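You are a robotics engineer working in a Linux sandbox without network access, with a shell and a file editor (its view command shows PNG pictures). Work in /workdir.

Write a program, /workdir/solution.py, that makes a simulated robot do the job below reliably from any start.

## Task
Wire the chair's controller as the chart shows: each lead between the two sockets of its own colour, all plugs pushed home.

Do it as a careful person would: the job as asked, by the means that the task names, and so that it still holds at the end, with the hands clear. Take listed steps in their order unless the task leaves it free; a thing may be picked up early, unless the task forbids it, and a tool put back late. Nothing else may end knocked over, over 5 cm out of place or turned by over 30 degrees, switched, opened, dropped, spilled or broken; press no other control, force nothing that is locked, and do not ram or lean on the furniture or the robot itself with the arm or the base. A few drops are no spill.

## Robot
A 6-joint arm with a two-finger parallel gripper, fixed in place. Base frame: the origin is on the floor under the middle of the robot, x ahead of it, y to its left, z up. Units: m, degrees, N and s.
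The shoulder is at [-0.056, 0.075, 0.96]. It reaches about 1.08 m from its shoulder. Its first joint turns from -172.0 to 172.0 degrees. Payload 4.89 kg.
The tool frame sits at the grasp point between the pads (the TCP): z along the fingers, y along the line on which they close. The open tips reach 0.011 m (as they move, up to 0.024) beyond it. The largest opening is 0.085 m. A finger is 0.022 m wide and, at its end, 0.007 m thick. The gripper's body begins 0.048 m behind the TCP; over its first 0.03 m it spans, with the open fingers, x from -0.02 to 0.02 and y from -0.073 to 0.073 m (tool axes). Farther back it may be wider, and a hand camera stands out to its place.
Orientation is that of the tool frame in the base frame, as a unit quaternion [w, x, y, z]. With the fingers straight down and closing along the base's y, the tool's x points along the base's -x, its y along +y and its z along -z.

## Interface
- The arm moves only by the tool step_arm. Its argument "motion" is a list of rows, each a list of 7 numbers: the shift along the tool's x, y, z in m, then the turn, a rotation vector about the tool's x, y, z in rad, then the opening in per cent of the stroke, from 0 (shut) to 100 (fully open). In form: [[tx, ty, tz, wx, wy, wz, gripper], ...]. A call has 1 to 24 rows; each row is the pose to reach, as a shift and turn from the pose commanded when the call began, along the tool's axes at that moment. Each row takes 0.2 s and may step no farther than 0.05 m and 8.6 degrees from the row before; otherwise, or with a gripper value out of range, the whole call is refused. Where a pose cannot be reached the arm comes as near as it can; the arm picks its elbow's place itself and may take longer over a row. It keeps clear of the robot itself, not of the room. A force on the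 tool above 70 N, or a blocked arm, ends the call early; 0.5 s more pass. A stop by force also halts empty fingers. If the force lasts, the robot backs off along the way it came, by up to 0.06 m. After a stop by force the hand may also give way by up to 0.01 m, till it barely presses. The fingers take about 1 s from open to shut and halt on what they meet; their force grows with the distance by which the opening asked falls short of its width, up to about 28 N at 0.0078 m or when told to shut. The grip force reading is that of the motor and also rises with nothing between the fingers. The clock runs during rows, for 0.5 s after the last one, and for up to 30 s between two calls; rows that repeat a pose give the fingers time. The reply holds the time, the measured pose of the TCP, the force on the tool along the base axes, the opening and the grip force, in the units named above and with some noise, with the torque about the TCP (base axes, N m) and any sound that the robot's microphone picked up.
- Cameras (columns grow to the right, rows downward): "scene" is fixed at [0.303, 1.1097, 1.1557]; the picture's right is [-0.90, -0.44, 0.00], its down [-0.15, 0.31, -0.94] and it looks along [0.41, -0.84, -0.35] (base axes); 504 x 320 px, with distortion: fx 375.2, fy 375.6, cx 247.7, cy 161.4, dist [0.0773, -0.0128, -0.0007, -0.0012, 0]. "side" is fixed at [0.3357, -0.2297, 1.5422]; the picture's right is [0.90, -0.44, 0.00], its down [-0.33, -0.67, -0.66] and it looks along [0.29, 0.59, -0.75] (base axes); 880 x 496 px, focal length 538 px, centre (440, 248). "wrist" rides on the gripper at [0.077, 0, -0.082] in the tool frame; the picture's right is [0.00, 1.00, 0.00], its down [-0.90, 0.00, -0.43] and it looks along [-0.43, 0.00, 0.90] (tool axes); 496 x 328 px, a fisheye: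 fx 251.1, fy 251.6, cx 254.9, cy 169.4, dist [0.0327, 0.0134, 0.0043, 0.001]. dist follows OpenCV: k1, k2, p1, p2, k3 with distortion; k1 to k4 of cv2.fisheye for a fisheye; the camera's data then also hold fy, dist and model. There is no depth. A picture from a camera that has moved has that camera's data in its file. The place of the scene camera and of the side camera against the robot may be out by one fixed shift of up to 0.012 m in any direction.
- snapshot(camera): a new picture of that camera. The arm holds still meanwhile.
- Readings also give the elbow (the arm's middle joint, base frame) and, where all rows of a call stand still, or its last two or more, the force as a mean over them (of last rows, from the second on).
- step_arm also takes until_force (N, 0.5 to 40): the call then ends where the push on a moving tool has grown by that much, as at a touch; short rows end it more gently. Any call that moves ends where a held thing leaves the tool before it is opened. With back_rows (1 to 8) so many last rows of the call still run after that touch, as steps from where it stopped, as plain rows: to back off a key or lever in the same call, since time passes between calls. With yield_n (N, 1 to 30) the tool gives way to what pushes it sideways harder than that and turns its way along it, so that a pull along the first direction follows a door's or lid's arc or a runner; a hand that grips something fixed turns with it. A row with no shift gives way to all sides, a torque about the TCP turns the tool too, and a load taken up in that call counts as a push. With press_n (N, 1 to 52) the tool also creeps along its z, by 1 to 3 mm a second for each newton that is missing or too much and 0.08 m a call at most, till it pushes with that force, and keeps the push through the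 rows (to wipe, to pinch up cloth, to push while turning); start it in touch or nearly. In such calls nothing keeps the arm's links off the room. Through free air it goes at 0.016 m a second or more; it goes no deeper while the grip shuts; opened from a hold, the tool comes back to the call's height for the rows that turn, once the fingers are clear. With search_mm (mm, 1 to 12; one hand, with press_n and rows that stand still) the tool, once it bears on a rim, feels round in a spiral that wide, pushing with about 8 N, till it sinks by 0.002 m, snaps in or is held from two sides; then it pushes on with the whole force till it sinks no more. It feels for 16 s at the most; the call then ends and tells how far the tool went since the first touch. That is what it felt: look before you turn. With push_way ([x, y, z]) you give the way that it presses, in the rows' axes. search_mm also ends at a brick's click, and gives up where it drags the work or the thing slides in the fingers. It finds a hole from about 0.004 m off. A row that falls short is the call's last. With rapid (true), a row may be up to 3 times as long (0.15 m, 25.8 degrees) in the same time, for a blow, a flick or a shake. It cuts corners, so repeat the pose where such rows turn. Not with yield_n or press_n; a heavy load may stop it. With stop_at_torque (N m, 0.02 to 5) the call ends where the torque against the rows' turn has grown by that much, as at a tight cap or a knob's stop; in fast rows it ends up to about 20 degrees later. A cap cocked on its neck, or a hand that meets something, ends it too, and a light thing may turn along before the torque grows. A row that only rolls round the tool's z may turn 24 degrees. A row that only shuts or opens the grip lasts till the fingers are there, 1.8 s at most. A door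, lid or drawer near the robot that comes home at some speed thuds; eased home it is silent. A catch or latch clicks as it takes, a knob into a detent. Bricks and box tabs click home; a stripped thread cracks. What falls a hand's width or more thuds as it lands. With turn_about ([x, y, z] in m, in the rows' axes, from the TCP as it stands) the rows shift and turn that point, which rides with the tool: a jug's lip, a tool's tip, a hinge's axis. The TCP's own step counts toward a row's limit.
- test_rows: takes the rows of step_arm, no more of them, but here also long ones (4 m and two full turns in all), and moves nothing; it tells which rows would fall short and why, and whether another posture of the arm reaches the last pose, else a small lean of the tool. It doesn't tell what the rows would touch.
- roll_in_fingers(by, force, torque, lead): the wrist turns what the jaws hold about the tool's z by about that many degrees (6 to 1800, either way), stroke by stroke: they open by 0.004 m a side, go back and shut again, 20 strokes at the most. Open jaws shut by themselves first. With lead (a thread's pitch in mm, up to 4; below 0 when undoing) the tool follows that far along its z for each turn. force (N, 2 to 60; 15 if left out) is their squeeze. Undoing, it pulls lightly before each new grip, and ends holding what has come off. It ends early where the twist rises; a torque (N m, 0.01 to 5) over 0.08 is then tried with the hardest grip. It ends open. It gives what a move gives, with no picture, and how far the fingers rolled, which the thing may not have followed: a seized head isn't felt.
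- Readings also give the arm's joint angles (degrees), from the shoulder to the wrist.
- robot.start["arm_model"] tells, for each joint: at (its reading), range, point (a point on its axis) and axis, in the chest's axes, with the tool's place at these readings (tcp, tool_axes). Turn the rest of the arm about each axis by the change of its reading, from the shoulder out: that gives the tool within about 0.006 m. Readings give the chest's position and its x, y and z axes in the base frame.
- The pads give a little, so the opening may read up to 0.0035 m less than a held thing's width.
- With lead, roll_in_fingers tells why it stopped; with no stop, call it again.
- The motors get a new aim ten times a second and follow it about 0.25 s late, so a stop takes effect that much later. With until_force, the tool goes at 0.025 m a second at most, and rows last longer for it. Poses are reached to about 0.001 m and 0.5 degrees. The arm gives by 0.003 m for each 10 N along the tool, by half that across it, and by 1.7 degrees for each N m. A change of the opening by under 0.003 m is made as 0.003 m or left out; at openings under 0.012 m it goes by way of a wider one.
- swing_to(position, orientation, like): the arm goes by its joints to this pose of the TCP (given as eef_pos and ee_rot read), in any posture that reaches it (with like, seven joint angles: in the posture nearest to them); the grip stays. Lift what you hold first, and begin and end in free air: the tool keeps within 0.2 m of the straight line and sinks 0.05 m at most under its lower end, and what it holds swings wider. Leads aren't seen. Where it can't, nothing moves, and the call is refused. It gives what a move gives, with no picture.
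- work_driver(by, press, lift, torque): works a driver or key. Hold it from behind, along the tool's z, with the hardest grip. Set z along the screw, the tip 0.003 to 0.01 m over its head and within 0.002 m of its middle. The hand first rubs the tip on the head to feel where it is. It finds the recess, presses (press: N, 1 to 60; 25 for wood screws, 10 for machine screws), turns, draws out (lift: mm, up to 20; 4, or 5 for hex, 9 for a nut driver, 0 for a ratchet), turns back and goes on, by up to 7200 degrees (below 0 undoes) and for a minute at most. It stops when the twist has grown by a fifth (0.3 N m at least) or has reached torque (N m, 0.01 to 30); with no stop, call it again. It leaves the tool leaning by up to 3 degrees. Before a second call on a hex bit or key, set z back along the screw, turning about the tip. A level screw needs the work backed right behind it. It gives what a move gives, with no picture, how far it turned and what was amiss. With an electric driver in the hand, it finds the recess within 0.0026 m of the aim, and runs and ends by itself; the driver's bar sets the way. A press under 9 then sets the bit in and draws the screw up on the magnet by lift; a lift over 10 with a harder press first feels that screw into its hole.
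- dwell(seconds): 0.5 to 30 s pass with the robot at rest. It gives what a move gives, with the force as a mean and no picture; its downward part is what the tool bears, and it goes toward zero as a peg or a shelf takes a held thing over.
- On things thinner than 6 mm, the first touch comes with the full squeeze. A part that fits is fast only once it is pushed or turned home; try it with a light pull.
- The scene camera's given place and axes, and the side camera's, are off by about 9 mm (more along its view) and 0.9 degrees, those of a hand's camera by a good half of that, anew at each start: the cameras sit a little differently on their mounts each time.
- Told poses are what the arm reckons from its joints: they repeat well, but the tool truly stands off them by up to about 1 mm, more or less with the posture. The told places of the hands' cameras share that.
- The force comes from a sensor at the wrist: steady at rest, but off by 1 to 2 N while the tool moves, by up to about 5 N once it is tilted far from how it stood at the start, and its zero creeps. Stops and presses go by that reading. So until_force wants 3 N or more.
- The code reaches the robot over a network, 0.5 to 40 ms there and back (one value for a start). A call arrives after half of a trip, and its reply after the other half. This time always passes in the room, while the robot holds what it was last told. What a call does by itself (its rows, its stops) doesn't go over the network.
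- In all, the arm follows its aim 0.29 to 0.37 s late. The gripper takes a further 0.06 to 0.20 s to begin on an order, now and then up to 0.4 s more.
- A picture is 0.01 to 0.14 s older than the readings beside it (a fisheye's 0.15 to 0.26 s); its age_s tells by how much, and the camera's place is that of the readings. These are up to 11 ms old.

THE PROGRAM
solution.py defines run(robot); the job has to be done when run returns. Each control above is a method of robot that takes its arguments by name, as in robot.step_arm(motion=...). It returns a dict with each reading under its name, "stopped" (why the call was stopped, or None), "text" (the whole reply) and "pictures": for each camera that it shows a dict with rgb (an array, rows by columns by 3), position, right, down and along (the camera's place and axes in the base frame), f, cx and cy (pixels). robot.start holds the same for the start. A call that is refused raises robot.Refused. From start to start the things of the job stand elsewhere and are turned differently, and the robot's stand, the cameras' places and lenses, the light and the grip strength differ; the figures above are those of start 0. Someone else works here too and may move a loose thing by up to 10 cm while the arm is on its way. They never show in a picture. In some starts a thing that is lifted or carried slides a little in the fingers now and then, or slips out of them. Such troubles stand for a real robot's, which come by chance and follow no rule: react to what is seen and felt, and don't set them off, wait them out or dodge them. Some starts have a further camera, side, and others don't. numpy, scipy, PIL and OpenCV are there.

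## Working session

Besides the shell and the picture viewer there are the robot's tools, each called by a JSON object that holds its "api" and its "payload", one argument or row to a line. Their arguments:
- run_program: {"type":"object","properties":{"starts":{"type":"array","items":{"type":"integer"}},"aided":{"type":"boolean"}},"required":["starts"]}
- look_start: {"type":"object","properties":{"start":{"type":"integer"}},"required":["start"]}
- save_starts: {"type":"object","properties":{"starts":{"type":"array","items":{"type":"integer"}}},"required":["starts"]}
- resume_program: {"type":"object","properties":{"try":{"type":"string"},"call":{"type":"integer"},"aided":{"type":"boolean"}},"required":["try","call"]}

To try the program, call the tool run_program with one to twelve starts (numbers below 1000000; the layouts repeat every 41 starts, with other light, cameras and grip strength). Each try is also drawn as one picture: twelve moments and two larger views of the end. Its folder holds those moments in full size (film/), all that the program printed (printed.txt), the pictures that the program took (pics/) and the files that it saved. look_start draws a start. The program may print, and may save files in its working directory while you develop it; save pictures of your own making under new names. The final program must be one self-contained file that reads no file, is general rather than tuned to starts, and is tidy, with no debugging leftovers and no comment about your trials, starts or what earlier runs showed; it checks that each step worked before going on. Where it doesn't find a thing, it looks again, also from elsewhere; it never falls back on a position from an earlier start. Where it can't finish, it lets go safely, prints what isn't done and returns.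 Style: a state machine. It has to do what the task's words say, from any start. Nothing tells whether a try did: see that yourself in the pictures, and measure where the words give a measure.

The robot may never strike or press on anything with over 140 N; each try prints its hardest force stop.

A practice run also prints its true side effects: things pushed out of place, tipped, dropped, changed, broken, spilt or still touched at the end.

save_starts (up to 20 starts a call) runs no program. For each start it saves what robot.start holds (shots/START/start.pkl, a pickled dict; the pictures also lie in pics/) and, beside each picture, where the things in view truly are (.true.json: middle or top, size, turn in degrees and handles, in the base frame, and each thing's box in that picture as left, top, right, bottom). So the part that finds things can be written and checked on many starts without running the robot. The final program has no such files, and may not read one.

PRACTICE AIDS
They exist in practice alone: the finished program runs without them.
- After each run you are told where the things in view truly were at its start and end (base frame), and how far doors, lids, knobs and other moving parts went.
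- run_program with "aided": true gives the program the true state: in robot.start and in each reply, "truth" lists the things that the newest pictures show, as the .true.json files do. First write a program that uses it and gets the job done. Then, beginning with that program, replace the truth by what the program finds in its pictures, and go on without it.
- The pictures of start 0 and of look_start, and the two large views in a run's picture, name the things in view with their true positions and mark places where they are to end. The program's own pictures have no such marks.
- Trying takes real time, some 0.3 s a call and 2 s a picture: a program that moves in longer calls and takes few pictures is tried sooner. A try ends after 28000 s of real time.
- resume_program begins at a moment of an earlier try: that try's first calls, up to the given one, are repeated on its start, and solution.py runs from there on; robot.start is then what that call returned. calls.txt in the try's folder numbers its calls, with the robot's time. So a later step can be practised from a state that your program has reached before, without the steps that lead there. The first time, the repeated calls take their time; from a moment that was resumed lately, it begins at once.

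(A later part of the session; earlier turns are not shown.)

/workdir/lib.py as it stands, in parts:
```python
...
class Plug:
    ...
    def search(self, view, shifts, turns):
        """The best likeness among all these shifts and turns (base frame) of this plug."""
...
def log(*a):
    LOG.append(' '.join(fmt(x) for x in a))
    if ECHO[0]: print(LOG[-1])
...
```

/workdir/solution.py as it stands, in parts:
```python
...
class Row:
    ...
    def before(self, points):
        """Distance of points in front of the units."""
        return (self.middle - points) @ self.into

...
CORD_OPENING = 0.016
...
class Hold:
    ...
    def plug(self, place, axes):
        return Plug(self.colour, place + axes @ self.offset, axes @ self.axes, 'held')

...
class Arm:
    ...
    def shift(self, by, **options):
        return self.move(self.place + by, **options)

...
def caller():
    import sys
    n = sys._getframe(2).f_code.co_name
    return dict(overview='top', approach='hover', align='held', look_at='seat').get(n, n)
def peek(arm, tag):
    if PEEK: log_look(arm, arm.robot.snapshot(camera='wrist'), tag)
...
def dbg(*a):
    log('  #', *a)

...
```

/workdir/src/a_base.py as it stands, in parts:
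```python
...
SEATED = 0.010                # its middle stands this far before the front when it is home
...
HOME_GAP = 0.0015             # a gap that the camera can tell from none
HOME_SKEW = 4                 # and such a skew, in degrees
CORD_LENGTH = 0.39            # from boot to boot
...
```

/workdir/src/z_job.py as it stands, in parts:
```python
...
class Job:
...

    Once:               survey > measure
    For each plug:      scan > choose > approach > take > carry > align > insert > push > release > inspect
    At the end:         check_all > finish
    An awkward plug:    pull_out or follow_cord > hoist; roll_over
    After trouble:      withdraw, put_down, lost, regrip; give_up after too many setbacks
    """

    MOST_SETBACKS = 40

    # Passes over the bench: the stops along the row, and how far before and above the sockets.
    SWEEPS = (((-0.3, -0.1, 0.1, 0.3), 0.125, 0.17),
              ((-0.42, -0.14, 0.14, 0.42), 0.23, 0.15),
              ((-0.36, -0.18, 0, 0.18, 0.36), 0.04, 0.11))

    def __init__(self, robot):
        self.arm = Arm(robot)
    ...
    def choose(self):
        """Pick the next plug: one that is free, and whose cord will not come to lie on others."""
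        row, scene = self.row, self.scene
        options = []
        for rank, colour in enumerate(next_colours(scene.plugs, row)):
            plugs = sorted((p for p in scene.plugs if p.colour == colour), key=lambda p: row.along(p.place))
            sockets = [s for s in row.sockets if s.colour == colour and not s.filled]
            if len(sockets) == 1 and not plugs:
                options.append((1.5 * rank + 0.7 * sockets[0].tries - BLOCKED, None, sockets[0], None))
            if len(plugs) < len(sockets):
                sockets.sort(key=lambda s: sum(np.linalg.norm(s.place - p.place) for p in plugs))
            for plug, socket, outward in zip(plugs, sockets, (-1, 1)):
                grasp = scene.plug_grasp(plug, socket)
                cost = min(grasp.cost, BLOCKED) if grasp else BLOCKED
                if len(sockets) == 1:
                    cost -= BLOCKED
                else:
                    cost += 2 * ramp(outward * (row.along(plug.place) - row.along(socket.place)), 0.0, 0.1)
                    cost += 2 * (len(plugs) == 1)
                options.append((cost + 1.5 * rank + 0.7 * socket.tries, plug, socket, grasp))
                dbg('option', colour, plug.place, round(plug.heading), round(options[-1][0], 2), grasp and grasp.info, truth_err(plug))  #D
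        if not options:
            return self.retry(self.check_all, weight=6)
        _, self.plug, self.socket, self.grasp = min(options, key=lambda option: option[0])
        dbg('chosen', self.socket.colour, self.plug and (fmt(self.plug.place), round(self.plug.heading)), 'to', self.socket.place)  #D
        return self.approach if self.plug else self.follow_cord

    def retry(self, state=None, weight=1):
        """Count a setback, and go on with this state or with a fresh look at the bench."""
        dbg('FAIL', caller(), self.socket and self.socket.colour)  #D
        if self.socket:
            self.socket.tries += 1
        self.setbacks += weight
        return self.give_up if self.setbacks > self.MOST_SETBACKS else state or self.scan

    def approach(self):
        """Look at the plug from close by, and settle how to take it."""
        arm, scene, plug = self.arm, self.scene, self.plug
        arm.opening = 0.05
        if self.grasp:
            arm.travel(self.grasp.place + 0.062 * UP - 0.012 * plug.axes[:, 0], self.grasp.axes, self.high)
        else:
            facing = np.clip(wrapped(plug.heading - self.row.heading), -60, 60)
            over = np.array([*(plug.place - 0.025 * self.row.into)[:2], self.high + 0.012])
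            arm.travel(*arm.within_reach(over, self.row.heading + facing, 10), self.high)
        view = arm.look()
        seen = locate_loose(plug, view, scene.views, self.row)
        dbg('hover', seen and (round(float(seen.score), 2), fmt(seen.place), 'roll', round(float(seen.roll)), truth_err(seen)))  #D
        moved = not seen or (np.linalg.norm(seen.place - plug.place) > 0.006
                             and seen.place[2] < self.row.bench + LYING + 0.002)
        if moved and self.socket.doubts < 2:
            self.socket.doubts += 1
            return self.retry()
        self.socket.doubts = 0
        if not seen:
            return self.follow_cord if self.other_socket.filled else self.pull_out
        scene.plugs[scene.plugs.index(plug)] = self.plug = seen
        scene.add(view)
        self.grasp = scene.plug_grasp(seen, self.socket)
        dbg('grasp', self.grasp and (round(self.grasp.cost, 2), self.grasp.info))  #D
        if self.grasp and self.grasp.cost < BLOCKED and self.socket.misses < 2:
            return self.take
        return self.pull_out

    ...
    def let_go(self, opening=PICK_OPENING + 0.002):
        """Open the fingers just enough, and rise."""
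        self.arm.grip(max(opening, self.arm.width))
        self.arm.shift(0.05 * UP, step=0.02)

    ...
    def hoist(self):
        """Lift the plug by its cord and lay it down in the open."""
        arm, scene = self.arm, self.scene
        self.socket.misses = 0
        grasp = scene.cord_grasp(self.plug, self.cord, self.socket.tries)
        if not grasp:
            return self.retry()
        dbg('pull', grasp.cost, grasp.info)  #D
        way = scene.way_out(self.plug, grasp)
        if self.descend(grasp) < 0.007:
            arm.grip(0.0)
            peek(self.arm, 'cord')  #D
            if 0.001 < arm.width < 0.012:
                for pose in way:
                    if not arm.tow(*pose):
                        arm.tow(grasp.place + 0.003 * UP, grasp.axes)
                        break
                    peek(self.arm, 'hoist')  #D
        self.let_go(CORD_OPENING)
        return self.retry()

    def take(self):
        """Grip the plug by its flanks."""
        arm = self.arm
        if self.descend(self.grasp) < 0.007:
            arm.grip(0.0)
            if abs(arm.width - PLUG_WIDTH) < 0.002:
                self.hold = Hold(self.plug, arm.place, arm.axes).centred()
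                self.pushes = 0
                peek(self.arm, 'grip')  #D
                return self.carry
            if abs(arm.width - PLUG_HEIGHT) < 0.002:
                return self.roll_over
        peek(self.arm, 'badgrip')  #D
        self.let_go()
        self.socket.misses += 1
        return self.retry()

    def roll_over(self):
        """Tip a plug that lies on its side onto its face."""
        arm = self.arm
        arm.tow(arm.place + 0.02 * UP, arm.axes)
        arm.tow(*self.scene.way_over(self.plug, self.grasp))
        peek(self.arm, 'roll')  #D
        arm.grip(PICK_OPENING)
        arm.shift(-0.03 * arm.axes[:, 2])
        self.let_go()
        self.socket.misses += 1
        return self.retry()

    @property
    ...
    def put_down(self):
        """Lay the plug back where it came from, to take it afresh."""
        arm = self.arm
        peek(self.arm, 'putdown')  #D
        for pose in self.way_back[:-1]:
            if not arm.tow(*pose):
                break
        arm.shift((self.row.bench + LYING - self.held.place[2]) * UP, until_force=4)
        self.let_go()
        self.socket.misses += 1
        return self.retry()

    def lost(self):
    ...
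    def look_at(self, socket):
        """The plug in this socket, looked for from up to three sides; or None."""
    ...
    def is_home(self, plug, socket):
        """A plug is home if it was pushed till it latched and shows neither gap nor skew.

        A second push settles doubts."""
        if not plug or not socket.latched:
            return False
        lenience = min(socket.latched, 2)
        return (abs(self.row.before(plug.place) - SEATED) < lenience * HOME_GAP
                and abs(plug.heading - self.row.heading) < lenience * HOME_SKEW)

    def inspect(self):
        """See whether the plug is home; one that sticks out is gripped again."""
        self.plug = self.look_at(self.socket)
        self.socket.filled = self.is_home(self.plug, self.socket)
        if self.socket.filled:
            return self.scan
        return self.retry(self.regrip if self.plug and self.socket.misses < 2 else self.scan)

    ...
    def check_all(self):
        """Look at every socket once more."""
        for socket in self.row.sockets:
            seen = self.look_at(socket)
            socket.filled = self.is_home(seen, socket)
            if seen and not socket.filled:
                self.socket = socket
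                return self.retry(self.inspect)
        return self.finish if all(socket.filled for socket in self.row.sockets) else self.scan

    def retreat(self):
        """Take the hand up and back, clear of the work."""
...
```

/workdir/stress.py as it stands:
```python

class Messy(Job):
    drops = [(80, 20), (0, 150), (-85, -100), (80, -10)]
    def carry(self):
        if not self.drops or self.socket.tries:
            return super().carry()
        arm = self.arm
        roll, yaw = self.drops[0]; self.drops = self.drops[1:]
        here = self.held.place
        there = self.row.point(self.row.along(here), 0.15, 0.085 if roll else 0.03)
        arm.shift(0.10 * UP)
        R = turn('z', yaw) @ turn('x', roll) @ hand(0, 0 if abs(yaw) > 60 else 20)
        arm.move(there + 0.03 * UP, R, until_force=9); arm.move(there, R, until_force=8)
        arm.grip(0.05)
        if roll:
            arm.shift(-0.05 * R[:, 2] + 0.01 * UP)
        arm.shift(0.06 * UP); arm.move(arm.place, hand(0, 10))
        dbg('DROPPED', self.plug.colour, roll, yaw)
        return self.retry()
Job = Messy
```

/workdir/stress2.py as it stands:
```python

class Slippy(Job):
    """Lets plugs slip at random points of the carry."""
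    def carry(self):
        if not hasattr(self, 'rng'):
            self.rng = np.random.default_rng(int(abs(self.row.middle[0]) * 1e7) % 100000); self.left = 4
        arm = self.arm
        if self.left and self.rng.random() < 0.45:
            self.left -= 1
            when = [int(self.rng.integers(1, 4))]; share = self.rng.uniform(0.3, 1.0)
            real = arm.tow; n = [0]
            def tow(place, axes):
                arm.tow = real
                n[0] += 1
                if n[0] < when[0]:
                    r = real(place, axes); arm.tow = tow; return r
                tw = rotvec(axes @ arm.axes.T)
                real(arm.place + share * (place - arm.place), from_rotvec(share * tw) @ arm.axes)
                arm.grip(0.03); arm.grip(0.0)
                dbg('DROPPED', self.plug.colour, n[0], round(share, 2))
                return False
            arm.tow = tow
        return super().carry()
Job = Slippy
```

```bash
cd /workdir && grep '# seat' runs/027_start142/log.txt | tail -10; grep '# seat' runs/027_start141/log.txt | tail -10; python3 - <<'E'
import re,glob,numpy as np
G=[];K=[]
for f in glob.glob('runs/02[0-7]_start*/log.txt'):
    for l in open(f):
        m=re.search(r"seat \w+ \(([\d.]+), 'gap', ([-\d.]+), ([-\d.]+), 'err \[([^\]]*)\]\[([^\]]*)\]",l)
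        if m:
            e=[float(x) for x in m[5].split()]
            G.append(float(m[2]));K.append((float(m[3]),e[2]))
G=np.array(G);K=np.array(K)
print(len(G),'gap pct',np.percentile(G,[0.1,1,5,50,95,99,99.9]))
print('skew abs',np.percentile(abs(K[:,0]),[50,90,95,99,99.5,99.9]), (abs(K[:,0])>2).mean(), (abs(K[:,0])>2.5).mean())
print('skew err',np.percentile(abs(K[:,1]),[50,90,95,99,99.9]))
E
```

```text
  # seat white (0.86, 'gap', -0.2, -0.5, 'err [ 0.   1.1 -1. ][ 0.1  0.6 -0.5]')
  # seat green (0.93, 'gap', -0.1, -0.2, 'err [-0.1  0.3 -1.2][ 0.1  0.  -0.2]')
  # seat yellow (0.86, 'gap', -0.9, -0.2, 'err [ 0.7  0.3 -0.8][-0.1  0.4 -0.2]')
  # seat white (0.88, 'gap', -0.2, 0.2, 'err [-0.   0.9 -0.7][-0.  -0.6  0.2]')
  # seat yellow (0.77, 'gap', 0.0, -0.5, 'err [-0.2  0.4 -0.8][-0.1  0.8 -0.5]')
  # seat green (0.84, 'gap', -0.2, 0.3, 'err [-0.   0.8 -0.8][-0.1  0.3  0.3]')
  # seat blue (0.83, 'gap', 0.1, -0.5, 'err [-0.2  0.2 -0.9][-0.1  0.3 -0.5]')
  # seat red (0.82, 'gap', 0.5, -2.8, 'err [ 0.2  0.8 -0.9][0.  0.5 0.2]')
  # seat red (0.88, 'gap', -0.9, 0.0, 'err [ 0.8  0.8 -2. ][ 0.2 -1.2  0. ]')
  # seat blue (0.77, 'gap', 0.2, 1.3, 'err [-0.4  0.6 -1.2][-0.1  0.4  0.3]')
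  # seat white (0.92, 'gap', 0.1, -0.3, 'err [-0.6 -0.4  0.2][ 0.2  1.2 -0.3]')
  # seat green (0.93, 'gap', 0.5, 0.1, 'err [ 1.   0.3 -0. ][   1.1   -0.2 -179.9]')
  # seat yellow (0.8, 'gap', 0.7, -2.2, 'err [-0.  -0.8 -0. ][0.1 0.9 0.8]')
  # seat white (0.9, 'gap', -0.1, 0.3, 'err [-0.2 -0.5 -0.2][-0.   1.5  0.3]')
  # seat yellow (0.61, 'gap', -0.3, 0.4, 'err [ 0.1 -0.9 -0.3][0.1 1.  0.3]')
  # seat green (0.81, 'gap', 1.2, 0.0, 'err [ 1.5  0.8 -0.2][  0.9   0.1 180. ]')
  # seat blue (0.63, 'gap', -0.0, -0.9, 'err [-0.2 -1.7 -0.3][-0.   0.4 -0.9]')
  # seat red (0.62, 'gap', -0.0, -0.5, 'err [-0.2 -0.9 -0.4][-0.1  0.8 -0.6]')
  # seat red (0.86, 'gap', -0.3, 0.4, 'err [ 0.3 -1.2 -0.4][0.1 0.6 0.4]')
  # seat blue (0.7, 'gap', -0.5, -0.7, 'err [ 0.6 -0.8 -0.2][-0.2  0.4 -0.8]')
1329 gap pct [-1.7672 -1.1    -0.7    -0.1     0.9    13.272  15.1016]
skew abs [ 0.2     0.7     1.      7.5     7.7    11.0456] 0.03837471783295711 0.03310759969902182
skew err [  0.2   0.7   0.9 179.8 180. ]
```

```bash
cd /workdir && python3 - <<'E'
import re,glob,numpy as np
R=[]
for f in sorted(glob.glob('runs/0[12]*_start*/log.txt')):
    for l in open(f):
        m=re.search(r"seat (\w+) \(([\d.]+), 'gap', ([-\d.]+), ([-\d.]+), 'err \[([^\]]*)\]\[([^\]]*)\]",l)
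        if m:
            e=[float(x) for x in m[6].split()]
            ez=(e[2]+90)%180-90
            R.append((f[5:18],m[1],float(m[2]),float(m[3]),float(m[4]),round(float(m[4])-ez,1)))
print(len(R))
for r in R:
    if 1.5<abs(r[4])<5 or (abs(r[4])<=1.5 and 2<abs(r[5])<20): print(r)
E
```

```text
1450
('018_start56/l', 'white', 0.87, 0.5, -0.9, -2.1)
('023_start101/', 'red', 0.42, 6.3, -1.7, 0.1)
('023_start97/l', 'white', 0.88, 0.6, -2.2, -2.9)
('023_start97/l', 'white', 0.92, 0.7, -2.7, -2.9)
('023_start97/l', 'yellow', 0.75, 0.3, 1.2, 2.1)
('023_start97/l', 'white', 0.93, 0.8, -4.4, -4.9)
('023_start97/l', 'white', 0.97, 0.7, -4.5, -5.0)
('023_start97/l', 'white', 0.92, 0.1, -2.9, -4.0)
('023_start97/l', 'white', 0.96, 0.3, -4.0, -4.0)
('023_start97/l', 'yellow', 0.74, 0.3, 2.5, 3.1)
('025_start124/', 'yellow', 0.75, 3.2, 4.3, 5.0)
('025_start124/', 'yellow', 0.77, 3.7, 4.4, 5.0)
('027_start141/', 'yellow', 0.59, 0.6, -4.4, -5.0)
('027_start141/', 'yellow', 0.53, 0.3, -1.9, -4.9)
('027_start141/', 'yellow', 0.87, 0.3, -3.4, -2.9)
('027_start141/', 'yellow', 0.83, 0.6, -2.2, -2.9)
('027_start141/', 'green', 0.87, 1.8, -4.4, -5.0)
('027_start141/', 'green', 0.87, 1.8, -4.1, -5.0)
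('027_start141/', 'yellow', 0.81, 0.1, -2.4, -2.9)
('027_start141/', 'yellow', 0.89, 0.9, -3.1, -3.9)
('027_start141/', 'yellow', 0.85, 0.4, -2.6, -3.9)
('027_start141/', 'green', 0.87, 1.6, -4.1, -3.9)
('027_start141/', 'green', 0.79, 1.6, -2.5, -4.0)
('027_start141/', 'yellow', 0.8, 0.7, -2.2, -3.0)
('027_start142/', 'red', 0.84, 0.4, -2.2, -3.0)
('027_start142/', 'red', 0.84, 0.5, -2.8, -3.0)
('027_start142/', 'red', 0.82, 0.5, -2.8, -3.0)
```

```bash
cd /workdir && python3 - <<'E'
import re
p='src/a_base.py'; s=open(p).read()
s=s.replace("HOME_SKEW = 4                 #","HOME_SKEW = 2                 #"); open(p,'w').write(s)
p='src/z_job.py'; s=open(p).read()
old=s[s.index('        """A plug is home if it was pushed'):s.index('    def inspect(self):')]
new='''        """A plug is home if it was pushed till it latched and shows neither gap nor skew.

        Each further push settles doubts."""
        if not plug or not socket.latched:
            return False
        return (abs(self.row.before(plug.place) - SEATED) < min(socket.latched, 2) * HOME_GAP
                and abs(plug.heading - self.row.heading) < socket.latched * HOME_SKEW)

'''
s=s.replace(old,new).replace('MOST_SETBACKS = 40','MOST_SETBACKS = 60'); open(p,'w').write(s)
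E
python3 build.py final && awk 'length>120' solution.py; python3 lint.py; grep -n 'dbg\|peek\|truth\|log(\|#D\|EXTRA\|open(' solution.py; wc -l solution.py; tail -5 solution.py
```

```text
unused top []
View [] []
Socket [] []
Row [] []
Plug [] []
Grasp [] []
Hold [] []
Scene [] []
Reach [] []
Arm [] []
Job [] []
undefined set()
100:    logs = np.log((cv2.GaussianBlur(image, (0, 0), 0.7) + 3) / (bench + 3).astype(np.float32))
1533 solution.py
        print('Not done: no plug is surely home in these sockets:', ', '.join(left))


def run(robot):
    Job(robot).run()
```

{"api": "run_program", "payload": {
  "starts": [167,168,169,170],
  "aided": false
}}

```text
start 167: the program ran to its end; ended at 526 s after 340 calls; force stops 0; side effects: none; picture: runs/028_start167/film.png
truly, at the start (base frame, m): red lead middle [0.572, 0.284, 0.743]; red plug middle [0.679, 0.206, 0.747], turned -103.0 degrees; red plug middle [0.702, 0.307, 0.747], turned -103.0 degrees; blue lead middle [0.567, 0.571, 0.743]; blue plug middle [0.659, 0.474, 0.747], turned -114.0 degrees; blue plug middle [0.7, 0.57, 0.747], turned -114.0 degrees; yellow lead middle [0.686, 0.279, 0.744]; yellow plug middle [0.799, 0.337, 0.747], turned -82.0 degrees; yellow plug middle [0.813, 0.234, 0.747], turned -82.0 degrees; green lead middle [0.646, 0.149, 0.743]; green plug middle [0.783, 0.142, 0.747], turned -121.0 degrees; green plug middle [0.73, 0.053, 0.747], turned -121.0 degrees; white lead middle [0.667, -0.166, 0.743]; white plug middle [0.79, -0.115, 0.747], turned -91.0 degrees; white plug middle [0.789, -0.219, 0.747], turned -91.0 degrees
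truly, at the end (base frame, m): red lead middle [0.73, 0.342, 0.761]; red plug middle [0.85, 0.284, 0.782], turned -90.0 degrees; red plug middle [0.85, 0.395, 0.782], turned -90.0 degrees; blue lead middle [0.754, 0.388, 0.77]; blue plug middle [0.85, 0.242, 0.782], turned -90.0 degrees; blue plug middle [0.85, 0.535, 0.782], turned -90.0 degrees; yellow lead middle [0.732, 0.104, 0.762]; yellow plug middle [0.85, 0.158, 0.782], turned -90.0 degrees; yellow plug middle [0.85, 0.035, 0.782], turned -90.0 degrees; green lead middle [0.747, 0.067, 0.761]; green plug middle [0.85, 0.2, 0.782], turned -90.0 degrees; green plug middle [0.85, -0.058, 0.782], turned -90.0 degrees; white lead middle [0.747, -0.016, 0.766]; white plug middle [0.85, 0.116, 0.782], turned -90.0 degrees; white plug middle [0.85, -0.15, 0.782], turned -90.0 degrees; limit switch middle [1.143, 0.658, 0.753], turned -92.0 degrees
All leads are wired.

start 168: the program ran to its end; ended at 580 s after 361 calls; force stops 0; side effects: none; picture: runs/028_start168/film.png
truly, at the start (base frame, m): red lead middle [0.466, 0.285, 0.743]; red plug middle [0.594, 0.251, 0.747], turned -82.0 degrees; red plug middle [0.579, 0.354, 0.747], turned -82.0 degrees; blue lead middle [0.544, 0.495, 0.743]; blue plug middle [0.663, 0.437, 0.747], turned -93.0 degrees; blue plug middle [0.668, 0.541, 0.747], turned -93.0 degrees; yellow lead middle [0.469, 0.245, 0.744]; yellow plug middle [0.584, 0.312, 0.747], turned -83.0 degrees; yellow plug middle [0.597, 0.209, 0.747], turned -83.0 degrees; green lead middle [0.533, 0.104, 0.743]; green plug middle [0.65, 0.167, 0.747], turned -85.0 degrees; green plug middle [0.659, 0.064, 0.747], turned -85.0 degrees; white lead middle [0.401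, 0.091, 0.743]; white plug middle [0.534, 0.095, 0.747], turned -111.0 degrees; white plug middle [0.495, -0.002, 0.747], turned -112.0 degrees
truly, at the end (base frame, m): red lead middle [0.58, 0.392, 0.762]; red plug middle [0.7, 0.334, 0.782], turned -90.0 degrees; red plug middle [0.7, 0.445, 0.782], turned -90.0 degrees; blue lead middle [0.606, 0.439, 0.763]; blue plug middle [0.7, 0.292, 0.782], turned -90.0 degrees; blue plug middle [0.7, 0.586, 0.782], turned -90.0 degrees; yellow lead middle [0.581, 0.151, 0.762]; yellow plug middle [0.7, 0.208, 0.782], turned -90.0 degrees; yellow plug middle [0.7, 0.085, 0.782], turned -90.0 degrees; green lead middle [0.597, 0.121, 0.761]; green plug middle [0.7, 0.25, 0.782], turned -90.0 degrees; green plug middle [0.7, -0.008, 0.782], turned -90.0 degrees; white lead middle [0.597, 0.034, 0.764]; white plug middle [0.7, 0.166, 0.782], turned -89.0 degrees; white plug middle [0.7, -0.1, 0.782], turned -90.0 degrees
All leads are wired.

start 169: the program ran to its end; ended at 589 s after 379 calls; force stops 0; side effects: none; picture: runs/028_start169/film.png
truly, at the start (base frame, m): red lead middle [0.622, 0.448, 0.743]; red plug middle [0.754, 0.439, 0.747], turned -71.0 degrees; red plug middle [0.72, 0.537, 0.747], turned -71.0 degrees; blue lead middle [0.539, 0.584, 0.743]; blue plug middle [0.672, 0.589, 0.747], turned -65.0 degrees; blue plug middle [0.628, 0.683, 0.747], turned -65.0 degrees; yellow lead middle [0.593, 0.32, 0.743]; yellow plug middle [0.729, 0.334, 0.747], turned -107.0 degrees; yellow plug middle [0.688, 0.235, 0.747], turned -101.0 degrees; green lead middle [0.519, 0.236, 0.744]; green plug middle [0.648, 0.286, 0.747], turned -91.0 degrees; green plug middle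 [0.633, 0.175, 0.747], turned -94.0 degrees; white lead middle [0.653, -0.095, 0.743]; white plug middle [0.774, -0.039, 0.747], turned -88.0 degrees; white plug middle [0.777, -0.143, 0.747], turned -88.0 degrees
truly, at the end (base frame, m): red lead middle [0.68, 0.438, 0.762]; red plug middle [0.8, 0.384, 0.782], turned -90.0 degrees; red plug middle [0.8, 0.495, 0.782], turned -90.0 degrees; blue lead middle [0.704, 0.489, 0.772]; blue plug middle [0.8, 0.342, 0.782], turned -90.0 degrees; blue plug middle [0.8, 0.635, 0.782], turned -90.0 degrees; yellow lead middle [0.681, 0.204, 0.761]; yellow plug middle [0.8, 0.258, 0.782], turned -90.0 degrees; yellow plug middle [0.8, 0.135, 0.782], turned -91.0 degrees; green lead middle [0.695, 0.172, 0.768]; green plug middle [0.8, 0.3, 0.782], turned -90.0 degrees; green plug middle [0.8, 0.042, 0.782], turned -90.0 degrees; white lead middle [0.697, 0.084, 0.766]; white plug middle [0.8, 0.216, 0.782], turned -89.0 degrees; white plug middle [0.8, -0.05, 0.782], turned -91.0 degrees; wiring chart middle [1.069, 0.4, 0.873], turned -83.0 degrees
All leads are wired.

start 170: the program ran to its end; ended at 554 s after 352 calls; force stops 0; side effects: none; picture: runs/028_start170/film.png
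truly, at the start (base frame, m): red lead middle [0.592, 0.337, 0.743]; red plug middle [0.724, 0.348, 0.747], turned -63.0 degrees; red plug middle [0.676, 0.44, 0.747], turned -63.0 degrees; blue lead middle [0.677, 0.549, 0.743]; blue plug middle [0.795, 0.489, 0.747], turned -94.0 degrees; blue plug middle [0.802, 0.592, 0.747], turned -94.0 degrees; yellow lead middle [0.658, 0.345, 0.745]; yellow plug middle [0.791, 0.352, 0.747], turned -109.0 degrees; yellow plug middle [0.756, 0.254, 0.747], turned -112.0 degrees; green lead middle [0.668, 0.094, 0.743]; green plug middle [0.775, 0.172, 0.747], turned -77.0 degrees; green plug middle [0.798, 0.071, 0.747], turned -77.0 degrees; white lead middle [0.69, -0.047, 0.743]; white plug middle [0.813, 0.003, 0.747], turned -91.0 degrees; white plug middle [0.81, -0.101, 0.747], turned -91.0 degrees
truly, at the end (base frame, m): red lead middle [0.73, 0.388, 0.762]; red plug middle [0.85, 0.334, 0.782], turned -90.0 degrees; red plug middle [0.85, 0.445, 0.782], turned -90.0 degrees; blue lead middle [0.754, 0.439, 0.771]; blue plug middle [0.85, 0.292, 0.782], turned -90.0 degrees; blue plug middle [0.85, 0.585, 0.782], turned -90.0 degrees; yellow lead middle [0.731, 0.145, 0.762]; yellow plug middle [0.85, 0.208, 0.782], turned -90.0 degrees; yellow plug middle [0.85, 0.085, 0.782], turned -90.0 degrees; green lead middle [0.747, 0.122, 0.761]; green plug middle [0.85, 0.25, 0.782], turned -90.0 degrees; green plug middle [0.85, -0.008, 0.782], turned -90.0 degrees; white lead middle [0.747, 0.034, 0.767]; white plug middle [0.85, 0.166, 0.782], turned -90.0 degrees; white plug middle [0.85, -0.1, 0.782], turned -90.0 degrees; limit switch middle [1.056, 0.752, 0.753], turned -90.0 degrees
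All leads are wired.
```

```bash
cd /workdir && ls runs/028_start169; sed -n '40,60p' runs/028_start169/calls.txt | cut -c1-200; grep -n 'retry(' src/z_job.py
```

```text
calls.txt
film
film.png
pics
printed.txt
solution.py
40 63.0 s snapshot
41 64.6 s step_arm
42 65.8 s step_arm
43 67.0 s step_arm
44 67.0 s snapshot
45 68.6 s step_arm
46 70.1 s step_arm
47 71.7 s step_arm
48 72.9 s step_arm
49 74.3 s step_arm
50 76.0 s step_arm
51 77.3 s step_arm
52 77.3 s snapshot
53 78.4 s step_arm
54 80.5 s step_arm
55 80.5 s snapshot
56 82.6 s step_arm
57 82.6 s snapshot
58 84.8 s step_arm
59 84.8 s snapshot
60 87.1 s step_arm
131:            return self.retry(self.check_all, weight=6)
136:    def retry(self, state=None, weight=1):
161:            return self.retry()
188:            return self.retry(self.inspect)
218:            return self.retry()
231:        return self.retry()
248:        return self.retry()
260:        return self.retry()
372:        return self.retry()
379:        return self.retry(self.inspect if near else self.scan)
422:        return self.retry(self.regrip if self.plug and self.socket.misses < 2 else self.scan)
452:                return self.retry(self.inspect)
```

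```bash
cd /workdir && python3 - <<'E'
p='src/z_job.py'; s=open(p).read()
def rep(a,b):
    global s
    assert s.count(a)==1,(a,s.count(a))
    s=s.replace(a,b)
rep("""        if not options:
            return self.retry(self.check_all, weight=6)
""","""        if not options:
            self.socket = next(socket for socket in row.sockets if not socket.filled)
            return self.retry('was not found', self.check_all, weight=9)
""")
rep('''    def retry(self, state=None, weight=1):
        """Count a setback, and go on with this state or with a fresh look at the bench."""
        dbg('FAIL', caller(), self.socket and self.socket.colour)  #D
        if self.socket:
            self.socket.tries += 1
''','''    def retry(self, why, state=None, weight=1):
        """Report and count a setback; go on with this state or with a fresh look at the bench."""
        print(f'A {self.socket.colour} plug {why}.')
        dbg('FAIL', caller(), self.socket and self.socket.colour)  #D
        self.socket.tries += 1
''')
rep("""            self.socket.doubts += 1
            return self.retry()
""","""            self.socket.doubts += 1
            return self.retry('is not where it was seen')
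""")
rep("            return self.retry(self.inspect)\n        return self.hoist","            return self.retry('seems to be at its socket already', self.inspect)\n        return self.hoist")
rep("""        if not grasp:
            return self.retry()
""","""        if not grasp:
            return self.retry('is out of the fingers\\' reach, and so is its cord')
""")
rep("""        self.let_go(CORD_OPENING)
        return self.retry()
""","""        self.let_go(CORD_OPENING)
        return self.retry('lay awkwardly and had to be moved by its cord')
""")
rep("""        peek(self.arm, 'badgrip')  #D
        self.let_go()
        self.socket.misses += 1
        return self.retry()
""","""        peek(self.arm, 'badgrip')  #D
        self.let_go()
        self.socket.misses += 1
        return self.retry('was missed by the fingers')
""")
rep("""        arm.shift(-0.03 * arm.axes[:, 2])
        self.let_go()
        self.socket.misses += 1
        return self.retry()
""","""        arm.shift(-0.03 * arm.axes[:, 2])
        self.let_go()
        self.socket.misses += 1
        return self.retry('lay on its side and had to be tipped over')
""")
rep("""until_force=4)
        self.let_go()
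        self.socket.misses += 1
        return self.retry()
""","""until_force=4)
        self.let_go()
        self.socket.misses += 1
        return self.retry('was put down, to be taken afresh')
""")
rep("self.retry(self.inspect if near else self.scan)","self.retry('has left the fingers', self.inspect if near else self.scan)")
rep("self.retry(self.regrip if self.plug and self.socket.misses < 2 else self.scan)","self.retry('is not home', self.regrip if self.plug and self.socket.misses < 2 else self.scan)")
rep("""            seen = self.look_at(socket)
            socket.filled = self.is_home(seen, socket)
            if seen and not socket.filled:
                self.socket = socket
                return self.retry(self.inspect)
""","""            seen = self.look_at(socket)
            if socket.filled and not seen:
                print(f'A {socket.colour} plug is no longer seen in its socket.')
            socket.filled = self.is_home(seen, socket)
            if seen and not socket.filled:
                self.socket = socket
                return self.retry('may have come loose', self.inspect)
""")
s=s.replace("'is out of the fingers\\' reach, and so is its cord'","'cannot be got at, nor can its cord'")
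open(p,'w').write(s)
for f in ('stress.py','stress2.py'):
    t=open(f).read().replace('self.retry()',"self.retry('was dropped for practice')"); open(f,'w').write(t)
E
grep -n 'retry(' src/z_job.py; python3 build.py final && awk 'length>120' solution.py; python3 lint.py | grep -v '\[\] \[\]'; grep -n 'dbg\|peek\|truth\| log(\|#D\|EXTRA\|open(' solution.py
```

```text
132:            return self.retry('was not found', self.check_all, weight=9)
137:    def retry(self, why, state=None, weight=1):
162:            return self.retry('is not where it was seen')
189:            return self.retry('seems to be at its socket already', self.inspect)
219:            return self.retry('cannot be got at, nor can its cord')
232:        return self.retry('lay awkwardly and had to be moved by its cord')
249:        return self.retry('was missed by the fingers')
261:        return self.retry('lay on its side and had to be tipped over')
373:        return self.retry('was put down, to be taken afresh')
380:        return self.retry('has left the fingers', self.inspect if near else self.scan)
423:        return self.retry('is not home', self.regrip if self.plug and self.socket.misses < 2 else self.scan)
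455:                return self.retry('may have come loose', self.inspect)
unused top []
undefined set()
```

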